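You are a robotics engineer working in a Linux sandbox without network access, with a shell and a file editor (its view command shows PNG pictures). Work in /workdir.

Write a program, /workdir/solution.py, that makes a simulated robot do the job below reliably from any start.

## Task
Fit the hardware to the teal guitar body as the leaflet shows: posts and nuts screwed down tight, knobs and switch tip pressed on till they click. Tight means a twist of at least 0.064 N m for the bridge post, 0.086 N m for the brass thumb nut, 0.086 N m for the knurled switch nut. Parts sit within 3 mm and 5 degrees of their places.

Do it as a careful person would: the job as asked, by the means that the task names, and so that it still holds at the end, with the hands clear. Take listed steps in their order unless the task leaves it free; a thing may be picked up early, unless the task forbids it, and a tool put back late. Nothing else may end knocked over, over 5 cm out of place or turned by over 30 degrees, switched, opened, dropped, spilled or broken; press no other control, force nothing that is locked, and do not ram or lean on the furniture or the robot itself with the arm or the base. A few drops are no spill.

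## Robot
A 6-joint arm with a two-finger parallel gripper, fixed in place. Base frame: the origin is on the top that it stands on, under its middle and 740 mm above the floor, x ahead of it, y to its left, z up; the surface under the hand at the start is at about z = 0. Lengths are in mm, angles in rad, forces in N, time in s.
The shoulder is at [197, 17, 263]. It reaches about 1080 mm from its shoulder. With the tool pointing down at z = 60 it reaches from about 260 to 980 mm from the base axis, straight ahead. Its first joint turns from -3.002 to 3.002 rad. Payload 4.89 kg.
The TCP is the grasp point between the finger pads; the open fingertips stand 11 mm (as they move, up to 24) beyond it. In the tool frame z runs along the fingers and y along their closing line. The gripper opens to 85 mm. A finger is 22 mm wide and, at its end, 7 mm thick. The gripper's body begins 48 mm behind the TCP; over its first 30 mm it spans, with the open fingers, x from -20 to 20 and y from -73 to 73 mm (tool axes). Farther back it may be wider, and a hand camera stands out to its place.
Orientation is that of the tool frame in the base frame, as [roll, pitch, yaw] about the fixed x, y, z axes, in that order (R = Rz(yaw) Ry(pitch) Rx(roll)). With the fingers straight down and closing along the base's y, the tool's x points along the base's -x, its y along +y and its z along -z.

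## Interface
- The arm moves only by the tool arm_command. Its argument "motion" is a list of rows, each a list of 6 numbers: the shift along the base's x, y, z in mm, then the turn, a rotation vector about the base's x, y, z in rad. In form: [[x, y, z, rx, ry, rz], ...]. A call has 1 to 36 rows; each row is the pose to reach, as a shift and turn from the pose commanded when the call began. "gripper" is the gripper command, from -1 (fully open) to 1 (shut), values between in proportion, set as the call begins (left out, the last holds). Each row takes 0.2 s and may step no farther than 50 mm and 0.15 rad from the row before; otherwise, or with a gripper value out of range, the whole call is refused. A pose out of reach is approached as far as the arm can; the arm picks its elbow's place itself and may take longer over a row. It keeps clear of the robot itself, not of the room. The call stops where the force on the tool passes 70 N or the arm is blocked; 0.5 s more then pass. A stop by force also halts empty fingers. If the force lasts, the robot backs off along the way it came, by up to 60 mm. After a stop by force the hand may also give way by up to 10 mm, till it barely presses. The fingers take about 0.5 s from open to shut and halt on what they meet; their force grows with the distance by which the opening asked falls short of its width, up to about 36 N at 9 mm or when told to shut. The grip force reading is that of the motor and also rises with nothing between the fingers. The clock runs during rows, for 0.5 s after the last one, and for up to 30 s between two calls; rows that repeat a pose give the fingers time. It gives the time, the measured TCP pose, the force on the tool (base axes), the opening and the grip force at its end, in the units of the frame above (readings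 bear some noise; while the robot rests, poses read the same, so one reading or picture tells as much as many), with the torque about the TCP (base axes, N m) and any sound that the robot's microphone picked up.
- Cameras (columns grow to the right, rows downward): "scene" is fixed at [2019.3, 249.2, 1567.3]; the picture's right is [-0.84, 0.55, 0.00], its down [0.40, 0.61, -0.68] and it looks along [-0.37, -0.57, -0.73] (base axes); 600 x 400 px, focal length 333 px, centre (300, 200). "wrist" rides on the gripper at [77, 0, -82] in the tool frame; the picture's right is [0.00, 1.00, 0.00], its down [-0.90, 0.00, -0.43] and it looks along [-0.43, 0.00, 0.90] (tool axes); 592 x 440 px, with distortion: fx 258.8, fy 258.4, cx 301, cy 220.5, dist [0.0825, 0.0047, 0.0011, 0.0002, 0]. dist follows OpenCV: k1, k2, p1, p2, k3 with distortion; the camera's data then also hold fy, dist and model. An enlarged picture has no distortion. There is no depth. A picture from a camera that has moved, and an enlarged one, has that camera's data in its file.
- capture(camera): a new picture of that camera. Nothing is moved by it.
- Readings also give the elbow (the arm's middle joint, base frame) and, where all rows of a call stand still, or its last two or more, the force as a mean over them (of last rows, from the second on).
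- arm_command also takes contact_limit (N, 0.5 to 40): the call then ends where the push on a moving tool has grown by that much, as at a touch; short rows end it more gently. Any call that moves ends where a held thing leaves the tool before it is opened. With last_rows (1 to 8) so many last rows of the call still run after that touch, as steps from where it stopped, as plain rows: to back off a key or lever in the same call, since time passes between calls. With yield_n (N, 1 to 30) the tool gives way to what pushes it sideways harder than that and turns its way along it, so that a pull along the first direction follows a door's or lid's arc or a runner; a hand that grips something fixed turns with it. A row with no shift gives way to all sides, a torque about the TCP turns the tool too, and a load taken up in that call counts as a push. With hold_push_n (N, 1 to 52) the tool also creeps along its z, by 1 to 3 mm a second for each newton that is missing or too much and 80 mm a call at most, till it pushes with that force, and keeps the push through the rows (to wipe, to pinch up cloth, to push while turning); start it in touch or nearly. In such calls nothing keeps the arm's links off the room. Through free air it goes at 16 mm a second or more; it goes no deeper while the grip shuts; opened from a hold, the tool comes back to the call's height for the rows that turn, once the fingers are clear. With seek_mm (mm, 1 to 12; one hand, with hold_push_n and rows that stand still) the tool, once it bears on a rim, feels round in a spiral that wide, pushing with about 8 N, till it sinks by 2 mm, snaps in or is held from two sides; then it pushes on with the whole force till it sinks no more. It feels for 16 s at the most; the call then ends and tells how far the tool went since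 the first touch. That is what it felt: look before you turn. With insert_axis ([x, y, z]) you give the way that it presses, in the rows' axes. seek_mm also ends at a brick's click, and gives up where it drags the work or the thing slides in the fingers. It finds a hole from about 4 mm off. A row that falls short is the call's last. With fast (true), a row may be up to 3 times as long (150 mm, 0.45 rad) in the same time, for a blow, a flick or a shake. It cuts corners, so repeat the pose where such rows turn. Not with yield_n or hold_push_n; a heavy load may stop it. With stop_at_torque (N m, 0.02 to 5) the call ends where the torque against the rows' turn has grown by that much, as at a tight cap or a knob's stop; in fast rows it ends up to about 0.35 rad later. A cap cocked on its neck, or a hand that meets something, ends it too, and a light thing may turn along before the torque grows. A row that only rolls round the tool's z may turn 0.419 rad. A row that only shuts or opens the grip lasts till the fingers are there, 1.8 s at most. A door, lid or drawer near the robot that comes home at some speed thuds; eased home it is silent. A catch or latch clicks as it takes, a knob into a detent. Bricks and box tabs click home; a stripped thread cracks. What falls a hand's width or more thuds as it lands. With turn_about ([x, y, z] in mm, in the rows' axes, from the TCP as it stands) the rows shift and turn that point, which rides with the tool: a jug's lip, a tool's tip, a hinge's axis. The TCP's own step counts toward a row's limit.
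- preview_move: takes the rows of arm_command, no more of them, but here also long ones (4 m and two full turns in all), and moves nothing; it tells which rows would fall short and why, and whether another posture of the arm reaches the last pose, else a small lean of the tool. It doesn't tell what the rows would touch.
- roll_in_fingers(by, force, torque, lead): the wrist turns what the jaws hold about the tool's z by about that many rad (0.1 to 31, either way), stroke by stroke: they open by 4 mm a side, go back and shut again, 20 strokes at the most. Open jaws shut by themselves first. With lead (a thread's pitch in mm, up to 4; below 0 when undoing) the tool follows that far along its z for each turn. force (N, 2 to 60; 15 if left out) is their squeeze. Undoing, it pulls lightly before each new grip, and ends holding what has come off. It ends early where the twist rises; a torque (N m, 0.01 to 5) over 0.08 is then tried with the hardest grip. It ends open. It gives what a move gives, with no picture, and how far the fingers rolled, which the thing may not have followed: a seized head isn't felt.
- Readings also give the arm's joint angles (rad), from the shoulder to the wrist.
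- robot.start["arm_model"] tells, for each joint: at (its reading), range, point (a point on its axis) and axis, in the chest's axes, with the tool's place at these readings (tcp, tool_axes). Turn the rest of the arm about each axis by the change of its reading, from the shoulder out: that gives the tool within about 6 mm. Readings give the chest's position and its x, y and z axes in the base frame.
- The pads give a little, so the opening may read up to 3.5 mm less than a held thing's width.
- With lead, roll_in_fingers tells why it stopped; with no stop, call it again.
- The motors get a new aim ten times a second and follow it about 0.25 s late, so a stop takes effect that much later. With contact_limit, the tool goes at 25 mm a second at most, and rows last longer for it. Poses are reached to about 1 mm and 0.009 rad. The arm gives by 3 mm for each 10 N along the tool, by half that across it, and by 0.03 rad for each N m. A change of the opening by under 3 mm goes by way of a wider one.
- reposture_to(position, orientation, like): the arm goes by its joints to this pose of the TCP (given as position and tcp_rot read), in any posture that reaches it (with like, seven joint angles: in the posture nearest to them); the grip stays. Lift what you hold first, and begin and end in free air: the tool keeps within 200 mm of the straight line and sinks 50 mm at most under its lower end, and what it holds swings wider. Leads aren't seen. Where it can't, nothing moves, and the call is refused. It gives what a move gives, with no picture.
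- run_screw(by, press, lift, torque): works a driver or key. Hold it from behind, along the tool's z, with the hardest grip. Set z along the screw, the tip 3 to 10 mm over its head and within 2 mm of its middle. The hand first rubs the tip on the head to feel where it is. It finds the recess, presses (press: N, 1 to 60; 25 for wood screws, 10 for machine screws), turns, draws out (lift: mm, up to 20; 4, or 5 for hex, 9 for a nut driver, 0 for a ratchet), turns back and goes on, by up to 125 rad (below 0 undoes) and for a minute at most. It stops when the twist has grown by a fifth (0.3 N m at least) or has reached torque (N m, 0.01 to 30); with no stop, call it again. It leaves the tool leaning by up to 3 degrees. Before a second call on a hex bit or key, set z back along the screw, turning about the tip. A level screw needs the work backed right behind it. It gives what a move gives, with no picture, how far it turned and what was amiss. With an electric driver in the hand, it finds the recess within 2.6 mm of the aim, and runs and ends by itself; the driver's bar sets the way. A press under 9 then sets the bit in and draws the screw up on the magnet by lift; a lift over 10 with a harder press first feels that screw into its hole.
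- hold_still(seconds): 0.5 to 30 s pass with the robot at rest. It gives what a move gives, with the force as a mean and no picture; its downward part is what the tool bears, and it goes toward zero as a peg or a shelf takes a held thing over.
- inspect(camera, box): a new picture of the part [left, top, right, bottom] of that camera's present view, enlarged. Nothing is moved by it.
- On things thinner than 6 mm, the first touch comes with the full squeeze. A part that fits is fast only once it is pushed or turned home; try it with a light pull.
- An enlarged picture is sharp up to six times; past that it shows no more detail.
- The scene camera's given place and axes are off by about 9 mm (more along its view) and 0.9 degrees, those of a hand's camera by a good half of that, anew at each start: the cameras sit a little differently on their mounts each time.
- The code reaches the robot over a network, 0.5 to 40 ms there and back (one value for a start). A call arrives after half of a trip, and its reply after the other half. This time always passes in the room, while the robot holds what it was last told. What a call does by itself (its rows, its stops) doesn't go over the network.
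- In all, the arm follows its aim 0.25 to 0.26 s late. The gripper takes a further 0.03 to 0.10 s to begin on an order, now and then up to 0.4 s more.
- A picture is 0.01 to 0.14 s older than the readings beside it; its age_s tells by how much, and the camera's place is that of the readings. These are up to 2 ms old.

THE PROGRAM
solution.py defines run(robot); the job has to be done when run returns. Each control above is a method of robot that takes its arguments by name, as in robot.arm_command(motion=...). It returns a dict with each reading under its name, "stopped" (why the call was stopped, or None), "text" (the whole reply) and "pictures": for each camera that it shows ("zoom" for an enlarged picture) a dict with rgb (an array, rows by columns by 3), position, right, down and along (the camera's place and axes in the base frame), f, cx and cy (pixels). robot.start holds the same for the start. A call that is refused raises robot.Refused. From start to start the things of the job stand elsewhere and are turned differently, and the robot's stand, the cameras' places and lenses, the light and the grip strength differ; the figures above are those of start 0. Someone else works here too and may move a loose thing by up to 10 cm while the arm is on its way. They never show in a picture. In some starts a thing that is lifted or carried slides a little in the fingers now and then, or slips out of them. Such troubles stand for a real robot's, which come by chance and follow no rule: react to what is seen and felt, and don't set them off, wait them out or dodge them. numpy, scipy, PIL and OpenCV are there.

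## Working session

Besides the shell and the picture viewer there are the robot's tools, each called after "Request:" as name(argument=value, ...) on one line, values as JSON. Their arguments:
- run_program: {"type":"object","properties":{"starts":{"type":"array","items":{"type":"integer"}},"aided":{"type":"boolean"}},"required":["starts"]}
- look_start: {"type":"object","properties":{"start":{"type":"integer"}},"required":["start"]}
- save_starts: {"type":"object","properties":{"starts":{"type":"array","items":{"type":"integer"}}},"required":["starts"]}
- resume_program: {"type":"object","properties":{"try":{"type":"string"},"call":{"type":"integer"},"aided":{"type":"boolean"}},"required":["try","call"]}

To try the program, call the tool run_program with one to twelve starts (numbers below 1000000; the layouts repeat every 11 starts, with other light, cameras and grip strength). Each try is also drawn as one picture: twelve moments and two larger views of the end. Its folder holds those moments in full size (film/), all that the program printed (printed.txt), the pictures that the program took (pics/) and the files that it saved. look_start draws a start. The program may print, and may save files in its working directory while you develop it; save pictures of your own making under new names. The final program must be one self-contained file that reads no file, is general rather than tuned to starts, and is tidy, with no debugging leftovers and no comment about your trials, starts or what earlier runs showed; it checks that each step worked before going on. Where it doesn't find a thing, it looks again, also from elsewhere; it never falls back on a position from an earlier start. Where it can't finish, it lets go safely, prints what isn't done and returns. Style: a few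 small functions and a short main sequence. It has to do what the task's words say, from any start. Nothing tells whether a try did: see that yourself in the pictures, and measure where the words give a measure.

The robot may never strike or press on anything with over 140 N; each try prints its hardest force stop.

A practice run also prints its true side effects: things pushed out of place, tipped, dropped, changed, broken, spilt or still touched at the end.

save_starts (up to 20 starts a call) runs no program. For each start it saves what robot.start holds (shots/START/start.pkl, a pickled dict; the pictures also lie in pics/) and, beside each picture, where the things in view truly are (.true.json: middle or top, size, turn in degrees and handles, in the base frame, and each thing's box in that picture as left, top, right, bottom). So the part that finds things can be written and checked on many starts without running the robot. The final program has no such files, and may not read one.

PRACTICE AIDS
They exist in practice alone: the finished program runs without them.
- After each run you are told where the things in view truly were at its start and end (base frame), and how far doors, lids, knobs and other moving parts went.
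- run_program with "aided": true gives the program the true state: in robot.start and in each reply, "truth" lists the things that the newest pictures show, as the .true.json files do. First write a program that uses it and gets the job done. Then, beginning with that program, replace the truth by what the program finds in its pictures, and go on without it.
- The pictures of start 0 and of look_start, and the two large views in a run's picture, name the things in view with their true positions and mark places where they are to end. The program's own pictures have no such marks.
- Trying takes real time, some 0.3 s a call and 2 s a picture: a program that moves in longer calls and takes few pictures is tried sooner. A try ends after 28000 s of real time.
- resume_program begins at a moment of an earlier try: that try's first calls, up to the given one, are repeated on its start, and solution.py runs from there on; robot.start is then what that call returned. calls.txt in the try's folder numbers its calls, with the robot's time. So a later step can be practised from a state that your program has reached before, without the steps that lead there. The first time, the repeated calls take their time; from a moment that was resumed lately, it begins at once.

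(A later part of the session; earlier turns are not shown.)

Request:
resume_program(try="031_start209", call=282, aided=true)

```text
start 209: the program ran to its end; ended at 876 s after 5 calls; force stops 0; side effects: none; picture: runs/032_start209/film.png
truly, at the start (base frame, mm): black pickup middle [426.0, -169.0, 11.0], turned 95.0 degrees; wide pickup ring middle [313.0, -147.0, 4.0], turned 88.0 degrees; slim white pickup middle [452.0, -58.0, 11.0], turned 97.0 degrees; slim pickup ring middle [341.0, -81.0, 4.0], turned 97.0 degrees; silver pickup middle [425.0, 6.0, 11.0], turned 87.0 degrees; wide pickup ring middle [296.0, -17.0, 4.0], turned 82.0 degrees; saddle bridge middle [423.0, -689.0, 6.0], turned 98.0 degrees; tailpiece middle [397.0, -754.0, 6.0], turned 71.0 degrees; jack cup middle [465.0, -813.0, 13.0], turned 116.0 degrees; teal guitar body middle [312.0, -429.0, 35.0], turned 90.0 degrees
truly, at the end (base frame, mm): black pickup middle [426.0, -169.0, 11.0], turned 95.0 degrees; slim white pickup middle [452.0, -58.0, 11.0], turned 97.0 degrees; slim pickup ring middle [341.0, -81.0, 4.0], turned 97.0 degrees; silver pickup middle [425.0, 6.0, 11.0], turned 87.0 degrees; wide pickup ring middle [296.0, -17.0, 4.0], turned 82.0 degrees; saddle bridge middle [309.0, -468.0, 53.0], turned 106.0 degrees; tailpiece middle [310.0, -524.0, 52.0], turned 90.0 degrees; jack cup middle [362.0, -593.0, 35.0], turned 118.0 degrees; bridge post middle [348.0, -479.0, 47.0], turned 100.0 degrees; bridge post middle [274.0, -479.0, 47.0], turned 101.0 degrees; brass thumb nut middle [270.0, -525.0, 63.0], turned 82.0 degrees; brass thumb nut middle [352.0, -525.0, 63.0], turned 83.0 degrees; control knob middle [304.0, -681.0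, 8.0], turned 89.0 degrees; teal guitar body middle [312.0, -428.0, 35.0], turned 90.0 degrees; leaflet middle [19.0, -475.0, 133.0], turned 74.0 degrees; post holder middle [157.0, -788.0, 11.0], turned 99.0 degrees
start [309.3, -476.1, 82.5] [ 3.127 -0.066  0.072] [-0.2, 0.8, 0.7] [0.0, -0.04, -0.04] 12.8 stopped in row 4: it sank and bears again, or is held from two sides; the commanded pose is now the measured one ['the tool went since the first touch: [-2.2, 1.2, -4.6]']
     saddle bridge [310.0, -476.0, 63.0] 94.0 8 [51.0, 76.0]
     jack cup [362.0, -593.0, 35.0] 118.0 0 [22.0, 47.0]
     teal guitar body [312.0, -428.0, 35.0] 90.0 0 [0.0, 69.0]
[('saddle bridge', [310.0, -476.0, 63.0], 94.0, 8, [51.0, 76.0]), ('bridge post', [348.0, -479.0, 47.0], 100.0, 0, [32.0, 62.0]), ('bridge post', [274.0, -479.0, 47.0], 101.0, 0, [32.0, 62.0]), ('teal guitar body', [312.0, -428.0, 35.0], 90.0, 0, [0.0, 69.0])]
lift [309.3, -476.4, 102.9] [ 3.127 -0.066  0.073] [0.0, -1.1, -0.7] [0.02, -0.01, 0.04] 12.8 None []
     saddle bridge [310.0, -477.0, 84.0] 94.0 8 [72.0, 96.0]
     jack cup [362.0, -593.0, 35.0] 118.0 0 [22.0, 47.0]
     teal guitar body [312.0, -428.0, 35.0] 90.0 0 [0.0, 69.0]
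rest [309.3, -476.4, 102.9] [ 3.127 -0.066  0.073] [0.2, 0.0, -0.8] [0.0, 0.01, 0.05] 12.8 None []
     saddle bridge [310.0, -477.0, 84.0] 94.0 8 [72.0, 96.0]
     jack cup [362.0, -593.0, 35.0] 118.0 0 [22.0, 47.0]
     teal guitar body [312.0, -428.0, 35.0] 90.0 0 [0.0, 69.0]
open [309.3, -476.4, 102.8] [ 3.127 -0.066  0.073] [0.1, 0.0, -0.4] [-0.02, 0.0, 0.01] 20.0 None []
     saddle bridge [309.0, -468.0, 53.0] 106.0 7 [42.0, 65.0]
     jack cup [362.0, -593.0, 35.0] 118.0 0 [22.0, 47.0]
     teal guitar body [312.0, -428.0, 35.0] 90.0 0 [0.0, 69.0]
[('saddle bridge', [309.0, -468.0, 53.0], 106.0, 7, [42.0, 65.0]), ('bridge post', [348.0, -479.0, 47.0], 100.0, 0, [32.0, 62.0]), ('bridge post', [274.0, -479.0, 47.0], 101.0, 0, [32.0, 62.0]), ('teal guitar body', [312.0, -428.0, 35.0], 90.0, 0, [0.0, 69.0])]
```

```bash
cd /workdir && ls && wc -l src/* && cat src/c_arm.py src/d_body.py
```

```text
bd.sh
build.py
cal0.pkl
cal0.py
cal1.pkl
cal1.py
cl.py
cl2.py
co_4_154.pkl
co_4_157.pkl
d8.py
det.pkl
det.py
det2.py
det3.py
devlib.py
drop.py
dv.sh
e1.py
e2.py
e3.py
e30.py
e300.py
e301.py
e302.py
e303.py
e304.py
e305.py
e306.py
e307.py
e31.py
e40.py
e41.py
ed.py
fb.py
fb2.py
h0.py
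h0.txt
hb.py
hc.py
hd.py
hn.py
ho.py
hook.py
hq.py
hr.py
hs.py
hs1.py
hv.py
hw.py
hy.py
hz.py
ih.py
ik.py
lf.py
lg.py
m2.py
m3.py
m4.py
m5.py
meas.py
mkset.py
mont.py
ms.py
ms2.py
ms3.py
o1.txt
o2.txt
ok.sh
ortho.py
ov.py
ov2.py
ov3.sh
p1.py
p2.py
p3.py
p4.py
p5.py
p6.py
ped.py
pics
plotlay.py
pp.sh
pr.sh
rad.py
runs
sec.py
shots
show.py
slips.py
sol_031.py
solution.py
src
src_v020
src_v021
src_v027
src_v029
src_v031
start0
sv.py
sv021.pkl
sv2.py
t1.py
t2.py
tb.py
tn.py
tr.py
truth.pkl
v
vp.py
vt.py
vw.py
  299 src/a_shapes.py
  220 src/b_vision.py
  218 src/c_arm.py
   84 src/d_body.py
  210 src/e_bench.py
  203 src/f_pick.py
  218 src/g_place.py
 1452 total
# ---------------------------------------------------------------- moving

TOOL = np.diag([-1.0, 1.0, -1.0, 1.0])      # the tool's axes in the hand's frame
CRUISE = 150.0                              # a height of the TCP at which the hand clears everything


def finger_reach(width):
    """How far the fingertips stand beyond the TCP at an opening."""
    return np.sqrt(57.15 ** 2 - (width / 2 - 6) ** 2) - 32.85


def finger_hulls(width):
    """Points on the outside of each finger and of each finger's links, at an opening."""
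    finger = [(0, 0), (3.5, 0), (7, 0), (7, 8), (13, 9), (13, 20), (13, 33), (0, 38)]
    links = [(0, 38), (13, 33), (36, 40), (45, 65), (0, 65)]
    return [np.array([(x, side * (width / 2 + out), z - finger_reach(width))
                      for x in np.linspace(-half, half, 5) for out, z in profile])
            for side in (-1, 1) for profile, half in ((finger, 11), (links, 19))]


def hand_hull(width):
    """Points on the outside of the fingers, the palm and the camera."""
    palm = [circle(38, z)[::16, :3] for z in (78, 100, 130)]
    return np.vstack(finger_hulls(width) + palm + [list(product((-95, -60), (-30, 0, 30), (66, 100)))])


class Arm:
    """The robot in terms of hand poses.

    Its joints move in notches of most of a mm. So `aim`, the pose that it is told to hold, is averaged over
    the readings after short moves, while `pose` is where the hand is."""

    def __init__(self, robot):
        self.robot, self.leaflet, self.rear = robot, None, np.zeros(3)
        self.load, self.clicked = 0.0, False    # the width of what it holds, and whether that has clicked home
        self.opening = 85.0                     # how far the fingers were last opened
        self.note(robot.start)
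        self.lens = robot.start["pictures"]["wrist"]
        self.mount = inv(self.pose) @ camera_of(self.lens)
        self.axis = np.array(robot.start["arm_model"]["point"][0][:2]) + robot.start["chest position"][:2]

    def note(self, reply):
        self.pose = frame(reply["position"])
        self.pose[:3, :3] = Rotation.from_euler("xyz", reply["tcp_rot"]).as_matrix() @ TOOL[:3, :3]
        self.aim, self.readings = self.pose, 1
        self.width, self.stopped, self.text = reply["grip_width"], reply.get("stopped"), reply["text"]
        self.push = reply.get("mean force", reply["ft_force"])[2]
        self.clicked = (self.clicked or "snap" in self.text) and "heard: pop" not in self.text
        self.reply = reply  # dev

    def command(self, poses, **options):
        short, readings = norm(poses[-1][:3, 3] - self.aim[:3, 3]) < 20, self.readings
        self.note(self.robot.arm_command(motion=self.rows(poses), **options))
        miss = change_of(inv(poses[-1]) @ self.pose)
        if short and not self.stopped and norm(miss[:3]) < 2.5:
            self.readings = min(readings + 1, 4)
            self.aim = poses[-1] @ nudge(miss / self.readings)
        if self.width < self.load - 4:
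            self.load = 0.0
            raise Trouble("it slipped out of the fingers")

    def rows(self, poses):
        """The poses as shifts and turns from the aim. A turn goes on past half a circle."""
        rows, last = [], np.zeros(3)
        for pose in poses:
            turn = Rotation.from_matrix(pose[:3, :3] @ self.aim[:3, :3].T).as_rotvec()
            if norm(turn - last) > np.pi:
                turn *= 1 - 2 * np.pi / norm(turn)
            rows.append(np.r_[pose[:3, 3] - self.aim[:3, 3], turn].tolist())
            last = turn
        return rows

    def bearing(self, point):
        return np.arctan2(point[1] - self.axis[1], point[0] - self.axis[0])

    def posture(self, pose):
        """The angle of the last joint at a pose, and points along the arm from the wrist to the shoulder."""
        centre, shoulder = carry(pose, (0, 0, 242)), np.r_[self.axis, 263]
        turn = self.bearing(centre) - np.arcsin(134 / max(norm(centre[:2] - self.axis), 134))
        out, side, up = frame(yaw=turn)[:3, :3].T
        back = np.cross(pose[:3, 2], side)
        wrist = centre + 100 * back / norm(back)
        span = wrist - 134 * side - shoulder
        rise = np.arctan2(span[2], span @ out) + np.arccos(min((425 ** 2 - 392 ** 2 + span @ span) / (850 * norm(span)), 1))
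        elbow = shoulder + 425 * (np.cos(rise) * out + np.sin(rise) * up)
        corners = np.array([centre, wrist, wrist - 140 * side, elbow, elbow + 138 * side, shoulder + 138 * side])
        return np.arctan2(-back @ pose[:3, 1], -back @ pose[:3, 0]), np.linspace(corners[:-1], corners[1:], 12).reshape(-1, 3)

    def clearances(self, pose):
        """How far the arm stays at a pose from what lies on the table, the wall to its rear and the leaflet."""
        links = self.posture(pose)[1]
        spare = [links[:, 2].min() - 130, 98 - (links @ self.rear).max()]
        if self.leaflet:
            hand = self.leaflet.gaps(carry(pose, [(0, 0, 30), (0, 0, 90), (-60, 0, 90), (0, 0, 140), (0, 0, 190)]))
            gaps = self.leaflet.gaps(links)
            spare += [min(hand - (25, 50, 50, 50, 50)), min(gaps) - 58, min(gaps[10:]) - 70]
        return np.array(spare)

    def polar(self, pose):
        """Bearing, radius, height, yaw from the bearing (as the last joint has to turn), tilt and roll."""
        bearing, last_joint = self.bearing(pose[:3, 3]), self.posture(pose)[0]
        yaw, tilt, roll = Rotation.from_matrix(pose[:3, :3]).as_euler("ZYX")
        return np.array([bearing, norm(pose[:2, 3] - self.axis), pose[2, 3], wrap(yaw - bearing + last_joint) - last_joint,
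                         tilt, roll])

    def path(self, poses, step=40.0):
        """Poses in short steps through the given ones, swinging round the robot's axis."""
        between, start = [], self.polar(self.aim)
        for pose in poses:
            change = self.polar(pose) - start
            way = np.hypot(change[0] * max(start[1], start[1] + change[1]), norm(change[1:3]))
            count = int(max(way / step, norm([change[0] + change[3], *change[4:]]) / 0.12)) + 1
            for share in np.arange(1, count) / count:
                bearing, radius, z, yaw, tilt, roll = start + share * change
                at = self.axis + radius * np.array([np.cos(bearing), np.sin(bearing)])
                between.append(frame((*at, z), bearing + yaw, tilt, roll))
            between.append(pose)
            start = start + change
        return between

    def outward(self, pose, by):
        return frame(by * frame(yaw=self.bearing(pose[:3, 3]))[:3, 0]) @ pose

    def reaches(self, poses):
        steps = self.path(poses)
        least = np.minimum(self.clearances(self.aim), 0) - 2
        if any((self.clearances(step) < least).any() for step in steps) or abs(self.posture(steps[-1])[0]) > 2.95:
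            return False
        chosen = [steps[k] for k in np.unique(np.linspace(0, len(steps) - 1, 35).astype(int))[:-1]] + steps[-2:]
        try:
            return "short" not in self.robot.preview_move(motion=self.rows(chosen))["text"]
        except self.robot.Refused:
            return False

    def eased(self, pose):
        """A pose moved along its radius to where the arm is neither cramped nor stretched."""
        hand, wrist = norm(carry(pose, [(0, 0, 0), (0, 0, 242)])[:, :2] - self.axis, axis=1)
        return self.outward(pose, max(340 - min(hand, wrist), 0) - max(wrist - 780, 0))

    def travel(self, goal, then=None, lower=None):
        """Go to a pose over everything that lies between, but only if the arm could go on from there to the pose
        `then`. `lower` brings the way down. Returns whether it went."""
        height = max(CRUISE, min(self.aim[2, 3], goal[2, 3]))
        start, end = (raised(pose, max(height - pose[2, 3], 0)) for pose in (self.aim, goal))
        ways, easy = [[start, end]], [self.eased(start), self.eased(end)]
        if not np.allclose(easy, ways[0]):
            ways += [[start, *easy, end], [*easy, end], easy]
        beyond = [] if then is None else [raised(self.outward(then, -3), by) for by in (0, 15)]
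        for way in [lower(way) for way in ways[:2] if lower] + [way + [goal] for way in ways]:
            if self.reaches(way + beyond):
                self.move(*way)
                return True
        return False

    def move(self, *poses, step=40.0):
        """Go through free air and come to rest."""
        steps = self.path(poses, step)
        while steps:
            some, steps = steps[:22], steps[22:]
            self.command(some + some[-1:] * 3)
            if self.stopped or "out of reach" in self.text:
                raise Trouble(f"a move ended early ({self.stopped or 'out of reach'})")

    def settle(self, goal, stops):
        """Come down to a pose with so many stops on the last mm, which average out the notches."""
        for k in reversed(range(stops)):
            self.move(raised(goal, 1.7 * k))

    def sink(self, goal, force, step):
        """Go down to a pose in steps of this length, or till the push has grown by the force.
        Returns how far above the pose the hand has ended."""
        steps = self.path([goal], max(step, norm(self.aim[:3, 3] - goal[:3, 3]) / 30))
        self.command(steps + [goal] * 2, contact_limit=force)
        return self.pose[2, 3] - goal[2, 3]

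    def creep(self, goal, within):
        """Edge toward a nearby pose till the hand is that close to it."""
        for _ in range(4):
            if norm(self.pose[:3, 3] - goal[:3, 3]) > within and self.push < 3:
                self.move(goal)

    def feel(self, force):
        """Feel round for the way down, then push with the force."""
        self.command([self.aim] * 4, hold_push_n=force, seek_mm=3, insert_axis=[0, 0, -1])

    def lift(self, by, step=10.0):
        self.move(raised(self.aim, by), step=step)

    def grip(self, width):
        """Set the fingers to an opening. Any push is taken off first."""
        if width and self.push > 4:
            self.lift(0.25 * self.push)
        aim, readings, self.load, self.opening = self.aim, self.readings, 0.0, width or self.opening
        self.command([aim] * 4, gripper=1 - 2 * min(width, 85) / 85)
        self.aim, self.readings = aim, readings

    def shoot(self, point, span):
        """An enlarged picture, `span` mm wide, about a point."""
        camera, lens = self.pose @ self.mount, self.lens
        seen = carry(inv(camera), point)
        ray = seen[:2] / seen[2]
        middle = np.array([lens["cx"], lens["cy"]]) + lens["f"] * ray * (1 + lens.get("dist", [0])[0] * ray @ ray)
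        size = np.array(lens["rgb"].shape[1::-1], float)
        half = size / 2 * np.clip(span * lens["f"] / seen[2] / size[0], 1 / 6, 0.98)
        middle = np.clip(middle, half, size - half)
        box = np.r_[middle - half, middle + half].tolist()
        shot = Shot(self.robot.inspect(camera="wrist", box=box)["pictures"]["zoom"], camera)
        for points in finger_hulls(self.width):
            shot.hide(carry(self.pose, points))
        return shot

    def look(self, point, distance, span, turns=(0.0,), tilts=(0.2, 0.5, -0.1, 0.8, -0.35)):
        """A picture of a point from as nearly above as the arm allows; None where it is out of reach."""
        for turn, tilt in product(turns, tilts):
            pose = frame(point, self.bearing(point) + turn, tilt) @ frame(distance * np.array([-0.2, 0, 0.98]))
            if self.travel(pose @ frame(-self.mount[:3, 3])):
                return self.shoot(point, span)
        return None
# ---------------------------------------------------------------- the body and the camera's mount

def teal_spots(arm):
    """Spots round the robot, those first at which the scene camera sees most teal."""
    picture = arm.robot.start["pictures"]["scene"]
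    shot, patch = Shot(picture, camera_of(picture)), np.array(list(product(range(-120, 121, 12), range(-120, 121, 12), [0])))

    def teal(spot):
        red, green, blue = colours(shot, frame(spot), patch).T
        tint = np.clip((np.minimum(green, blue) - red) / np.maximum(green, blue), 0, 1)
        return np.mean(tint * shot.covers(shot.pixels(spot + patch)))

    bearings = np.radians(np.arange(-120, 121, 10))
    return sorted(np.c_[arm.axis + 515 * np.c_[np.cos(bearings), np.sin(bearings)], np.full(len(bearings), TOP)], key=teal)[::-1]


def find_body(arm):
    """The rough pose of the body, from high views of where it may lie."""
    arm.lift(420 - arm.pose[2, 3], 40)
    for spot in teal_spots(arm)[:10]:
        shot = arm.look(spot, 480, 2000)
        guesses = [Thing(BODY, frame((*spot[:2], 0), yaw)) for yaw in np.radians(np.arange(0, 360, 2))]
        for body in search([shot], guesses, 330, 4.0, 2) if shot else ():
            if body.merit > 0.42 and painted(shot, BODY, body.pose) > 0.7:
                return body.pose
    raise Trouble("the guitar body was not found")


def find_leaflet(arm, body):
    """The leaflet, which stands behind the body: the place at which its lower rim outshines what lies outside it."""
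    shot = arm.look(carry(body, (40, 130, 0)), 500, 2000)
    if shot is None:
        raise Trouble("the leaflet's place is out of reach")
    rim = LEAFLET.edges[LEAFLET.edges[:, 1] < 0][::3]
    shifts = np.array(list(product(range(-200, 280, 6), range(100, 400, 5), [0])))
    found = []
    for yaw in np.radians(np.arange(-44, 45, 2)):
        inside, outside = (shot.pixels(carry(body, carry(frame(yaw=yaw) @ LEAN, rim[:, :3] + by * rim[:, 3:6]) + shifts[:, None]))
                           for by in (-4, 5))
        contrast = ((shot.sample(inside) - shot.sample(outside)).min(axis=2) * shot.covers(inside)).mean(axis=1)
        found.append(Thing(LEAFLET, body @ frame(shifts[contrast.argmax()], yaw) @ LEAN, contrast.max() / shot.grey.mean()))
    return max(found, key=merit)


def sight_body(shot, guess, edges):
    """The pose at which the body shows in a picture, though the camera's place may be well off."""
    turns = np.radians(np.arange(-4, 4.1, 1))
    rough = [search([shot], [Thing(BODY, guess @ frame((0, 0, z), yaw)) for yaw in turns], 25, 1.2)[0] for z in range(-12, 13, 4)]
    pose, _ = fit(shot, BODY.edges, max(rough, key=merit).pose, range(6), 3.0, 10.0)
    return fit(shot, edges, pose, range(6), 2.0, 10.0)


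def calibrate(arm, body):
    """Find where the camera truly sits on the hand, from views of the body's marks at several turns and
    tilts of the hand. Returns the body's pose."""
    edges, views = np.vstack(list(MARKS.values())), []
    for turn, tilt in ((0, 0.2), (0, 0.8), (1.5, 0.7), (2.3, 0.0), (-1.5, 0.7), (-1.5, -0.15), (-2.9, 0.5), (0, -0.15)):
        shot = arm.look(carry(body, (15, -25, TOP)), 215, 270, (turn,), (tilt,))
        if shot is None:
            continue
        pose, share = sight_body(shot, body, edges)
        if share > 0.55:
            points = edges[shot.covers(shot.pixels(carry(pose, edges[:, :3]))), :3][::10]
            views.append((shot, arm.pose, points, shot.pixels(carry(pose, points))))
            body = frame(pose[:3, 3], yaw_of(pose)) if len(views) == 1 else body
    if len(views) < 5:
        raise Trouble("the body's marks were not seen from enough sides")

    def unpack(change):
        return arm.mount @ nudge(change[:6]), body @ frame(change[6:9], change[9])

    def misses(change):
        mount, pose = unpack(change)
        for shot, hand, _, _ in views:
            shot.pose = hand @ mount
        return np.concatenate([shot.pixels(carry(pose, points)) - seen for shot, _, points, seen in views]).ravel()

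    result = least_squares(misses, np.zeros(10), loss="soft_l1", x_scale="jac")
    if np.median(abs(result.fun)) > 1.0:
        raise Trouble("the views of the body do not agree")
    arm.mount, body = unpack(result.x)
    return body
```

```bash
cd /workdir && cat src/g_place.py
```

```text
# ---------------------------------------------------------------- fitting

TWIST = 0.15    # N m to which posts and nuts are tightened


@dataclass(eq=False)
class Seat:
    kind: Kind
    at: tuple           # in the body's frame
    entry: float        # height of the part's underside when it meets its mate
    rests: float        # when it has gone as far as it goes freely
    home: float         # and in the end
    lead: float = 0.0   # pitch of its thread
    clicks: bool = False

    def pose(self, z, turn=0.0):
        return frame((*self.at, z), np.pi / 2 + turn)

    def bears(self, pose):
        """Whether a part at this pose, in the body's frame, sits on it."""
        square = pose[2, 2] > 0.996 and (self.kind.round or abs(wrap(yaw_of(pose) - np.pi / 2, np.pi)) < 0.05)
        return square and norm(pose[:2, 3] - self.at) < 2.2 and pose[2, 3] < self.rests + 2


SEATS = [
    *(Seat(POST, at, 44, 37.2, 32, lead=1.25) for at in BUSHINGS),
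    Seat(TAILPIECE, (-46, 0), 64, 46, 46),
    *(Seat(THUMB_NUT, at, 64, 64, 58, lead=1.0) for at in STUDS),
    Seat(JACK_CUP, JACK, TOP, 22, 22),
    Seat(BRIDGE, (0, 0), 62, 50, 50),
    Seat(DISC, SWITCH, 52, TOP, TOP),
    Seat(SWITCH_NUT, SWITCH, 52, 50.4, 44, lead=1.0),
    *(Seat(kind, at, TOP, 32, 32) for kind, at in zip((SILVER_PICKUP, SLIM_PICKUP, BLACK_PICKUP), CAVITIES)),
    *(Seat(kind, at, 54, TOP, TOP) for kind, at in zip((WIDE_RING, SLIM_RING, WIDE_RING), CAVITIES)),
    Seat(TIP, SWITCH, 68.7, 62, 59, clicks=True),
    *(Seat(KNOB, at, 56.2, 48, 45, clicks=True) for at in POTS),
]


def in_hand(arm, kind, held):
    """The pose in the hand of a part that is held upright. It may have slid along the pads."""
    pose = arm.pose @ held
    shot = arm.shoot(carry(pose, (0, 0, kind.face)), 1.35 * max(kind.size) + 15)
    seen, share = fit(shot, kind.edges, pose, kind.free, 1.0)
    print('  in hand',shot.idx,held[:3,3],change_of(inv(pose)@seen),round(share,2),arm.width)  # dev
    if share < 0.6 or norm(seen[:3, 3] - pose[:3, 3]) > 0.35:
        slides = [fit(shot, kind.edges, pose @ frame((x, 0, z)), (X, Z), 1.5, 5.0)
                  for x, z in product(range(-6, 7, 2), range(-8, 3, 2))]
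        seen, share = max(slides, key=lambda slide: slide[1] - 0.02 * norm(slide[0][:3, 3] - pose[:3, 3]))
        print('  SLID',change_of(inv(pose)@seen),round(share,2))  # dev
    if share < 0.35:
        raise Trouble("it has turned in the fingers")
    return inv(arm.pose) @ seen


def line_up(arm, bench, seat, held):
    """Bring a held part over its seat and measure both. Returns the part's pose in the hand, and the hand's pose
    at which the part would stand on the table under its seat."""
    places = [bench.body @ seat.pose(seat.rests, turn) for turn in seat.kind.turns]
    place = inv(bench.body) @ bring(arm, bench, seat.kind, held, places, 18 + 28 * tilt_of(inv(held)))
    shot = arm.shoot(carry(bench.body, (*seat.at, TOP)), 220)
    shot.hide(carry(arm.pose @ held, seat.kind.hull))
    if not bench.sight(shot):
        bench.relocate()
    place = bring(arm, bench, seat.kind, held, [bench.body @ place])
    held = in_hand(arm, seat.kind, held)
    return held, raised(place, -seat.rests) @ inv(held)


def insert(arm, bench, seat, held):
    """Let a held part down onto its mate, as far as it goes or as the fingers have room."""
    for attempt in range(4):
        held, hand = line_up(arm, bench, seat, held)
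        above = arm.pose[2, 3] - hand[2, 3]
        lowest = max(seat.rests - 1.5, TOP + 1.5 - carry(inv(held), np.vstack(finger_hulls(arm.width)))[:, 2].min())
        enough = max(seat.rests, lowest) + np.clip(0.4 * (seat.entry - max(seat.rests, lowest)), 1.5, 3.5)

        def tell(tag):  # dev
            p=inv(hand@held)@arm.pose@held; print('  ',tag,p[:3,3],round(np.degrees(yaw_of(p)),2),round(arm.push,1),arm.width,(arm.stopped or '')[:20],'enough',round(enough,1))  # dev
        arm.move(raised(hand, above))
        arm.settle(raised(hand, seat.entry + 2), 3)
        tell('above')  # dev
        touch = lowest + arm.sink(raised(hand, lowest), 10, 1.2)
        if touch > enough and attempt:
            tell('STUCK')  # dev
            arm.feel(12)
        tell('sunk')  # dev
        *aside, height = arm.pose[:3, 3] - hand[:3, 3]
        felt = seat.entry - seat.rests > 4 and abs(touch - height - seat.entry + seat.rests) < 1.2
        if height < enough and norm(aside) < 2.5 or felt:
            return
        print('  STUCK')  # dev
        arm.lift(above - height, 3)
    raise Trouble("it did not go onto its mate")


def deliver(arm, bench, seat, thing):
    """Take a loose part to its seat. The thing's pose follows it, also through a mishap."""
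    held = take(arm, bench, thing, grips(thing))
    try:
        withdraw(arm)
        if arm.load != seat.kind.size[1] or held[2, 2] < (0.25 if seat.kind in (POST, TIP) else 0.56):
            raise Trouble("it had to be stood up first")
        insert(arm, bench, seat, held)
    except Trouble:
        if arm.load:
            set_down(arm, bench, thing, held, righted(seat.kind, held))
        raise
    finally:
        thing.pose = arm.pose @ held
    thing.pose = bench.body @ seat.pose(seat.rests)


def screw_down(arm, bench, seat, thing):
    """Turn a part that sits on its thread till it is tight. The hand has to stand straight over it for that."""
    kind = seat.kind
    straight = carry(thing.pose, (0, 0, kind.grip + finger_reach(kind.size[1])))
    if not arm.load or arm.pose[2, 2] < 0.999 or norm(arm.pose[:3, 3] - straight) > 2:
        print('  regrip',arm.pose[:3,3]-straight)  # dev
        let_go(arm)
        take(arm, bench, thing, upright_grips(thing, [0]))
    arm.load = 0.0
    for _ in range(int((seat.rests - seat.home) / seat.lead * 2 * np.pi / 20 + 1.5)):
        arm.note(arm.robot.roll_in_fingers(by=20, force=20, torque=TWIST, lead=seat.lead))
        left = arm.pose[2, 3] - straight[2] + (inv(bench.body) @ thing.pose)[2, 3] - seat.home
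        print('  rolled',arm.reply['fingers rolled'],(arm.pose[:3,3]-straight)[:2],round(left,1),arm.stopped)  # dev
        if arm.stopped:
            break
    if "torque asked for" not in (arm.stopped or "") or left > 3:
        raise Trouble("it did not screw down tight")


def press_home(arm, bench, seat):
    """Press a part that sits on its shaft till it clicks: in the grip, or else on its top with the fingertips."""
    if arm.load and not arm.clicked:
        arm.sink(raised(arm.aim, seat.home - seat.rests - 4), 15, 0.7)
    if arm.clicked:
        return
    print('  PRESS on top')  # dev
    let_go(arm)
    tops = [bench.body @ seat.pose(seat.home + seat.kind.size[2] + finger_reach(0), turn) for turn in seat.kind.turns]
    for top in sorted(tops, key=lambda top: awkwardness(arm, bench, top)):
        if arm.travel(raised(top, 15), top):
            arm.grip(0)
            left = arm.sink(raised(top, -8), 28, 0.7) - 8
            print('  pressed',round(left,1),arm.push)  # dev
            if arm.clicked or abs(left) < 1:
                return
            break
    raise Trouble("it did not click")


def finish(arm, bench, seat, thing):
    """Fasten a part that sits on its seat, let go, and make sure that it is home."""
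    if seat.lead:
        screw_down(arm, bench, seat, thing)
    if seat.clicks:
        press_home(arm, bench, seat)
    if arm.load and not seat.clicks:
        let_go(arm)
        thing.pose = measure(arm, thing, 4)
        if not seat.bears(inv(bench.body) @ thing.pose):
            raise Trouble("it is not home")
    else:
        let_go(arm)
    bench.mount(Thing(seat.kind, seat.pose(seat.home) if seat.kind.round else inv(bench.body) @ thing.pose))


def free(arm, bench, thing):
    """Move a fallen part to a freer place if the fingers have failed on it where it lies."""
    tries, fallen = bench.tries(thing), abs(thing.bottom - bench.floor(thing)) < 3.5
    if tries in (2, 4) and thing.pose[2, 2] < 0.55 and spanned(thing.kind) and thing.kind.drums:
        carry_clear(arm, bench, thing)
    elif tries in (3, 5) and fallen:
        push_clear(arm, bench, thing)
    else:
        return
    raise Trouble("it had to be moved to a freer place")


def install(arm, bench, seat):
    """Fit one part. After a mishap, go on from wherever it has come to lie."""
    thing = None
    for _ in range(16):
        try:
            thing = bench.find(seat, thing)
            if not thing:
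                break
            if not seat.bears(inv(bench.body) @ thing.pose):
                free(arm, bench, thing)
                deliver(arm, bench, seat, thing)
            return finish(arm, bench, seat, thing)
        except Trouble as trouble:
            print(f"{seat.kind.name}: {trouble}, trying again")
            print('  TROUBLE at',arm.reply['clock'],arm.pose[:3,3],thing and thing.middle)  # dev
            with suppress(Trouble):
                let_go(arm, HOVER)
    raise Trouble(f"the {seat.kind.name} {'could not be fitted' if thing else 'was not found'}")


def run(robot):
    arm, undone = Arm(robot), list(SEATS)
    try:
        body = find_body(arm)
        arm.rear = body[:3, 1]
        arm.leaflet = find_leaflet(arm, body)
        print('leaflet',(inv(body)@arm.leaflet.pose@inv(LEAN))[:2,3],round(np.degrees(yaw_of(inv(body)@arm.leaflet.pose@inv(LEAN)))),arm.leaflet.merit)  # dev
        bench = Bench(arm, calibrate(arm, body), [seat.kind for seat in SEATS])
        print('body',bench.body[:3,3],np.degrees(yaw_of(bench.body)))  # dev
        for seat in SEATS:
            install(arm, bench, seat)
            undone.remove(seat)
            print(f"{seat.kind.name}: fitted")
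        _last_look(arm, bench)  # dev
    except (Trouble, robot.Refused) as trouble:
        print(f"Stopped: {trouble}. Not fitted: {', '.join(seat.kind.name for seat in undone)}")
    with suppress(Trouble, robot.Refused):
        arm.lift(max(CRUISE - arm.pose[2, 3], 10), 30)
```

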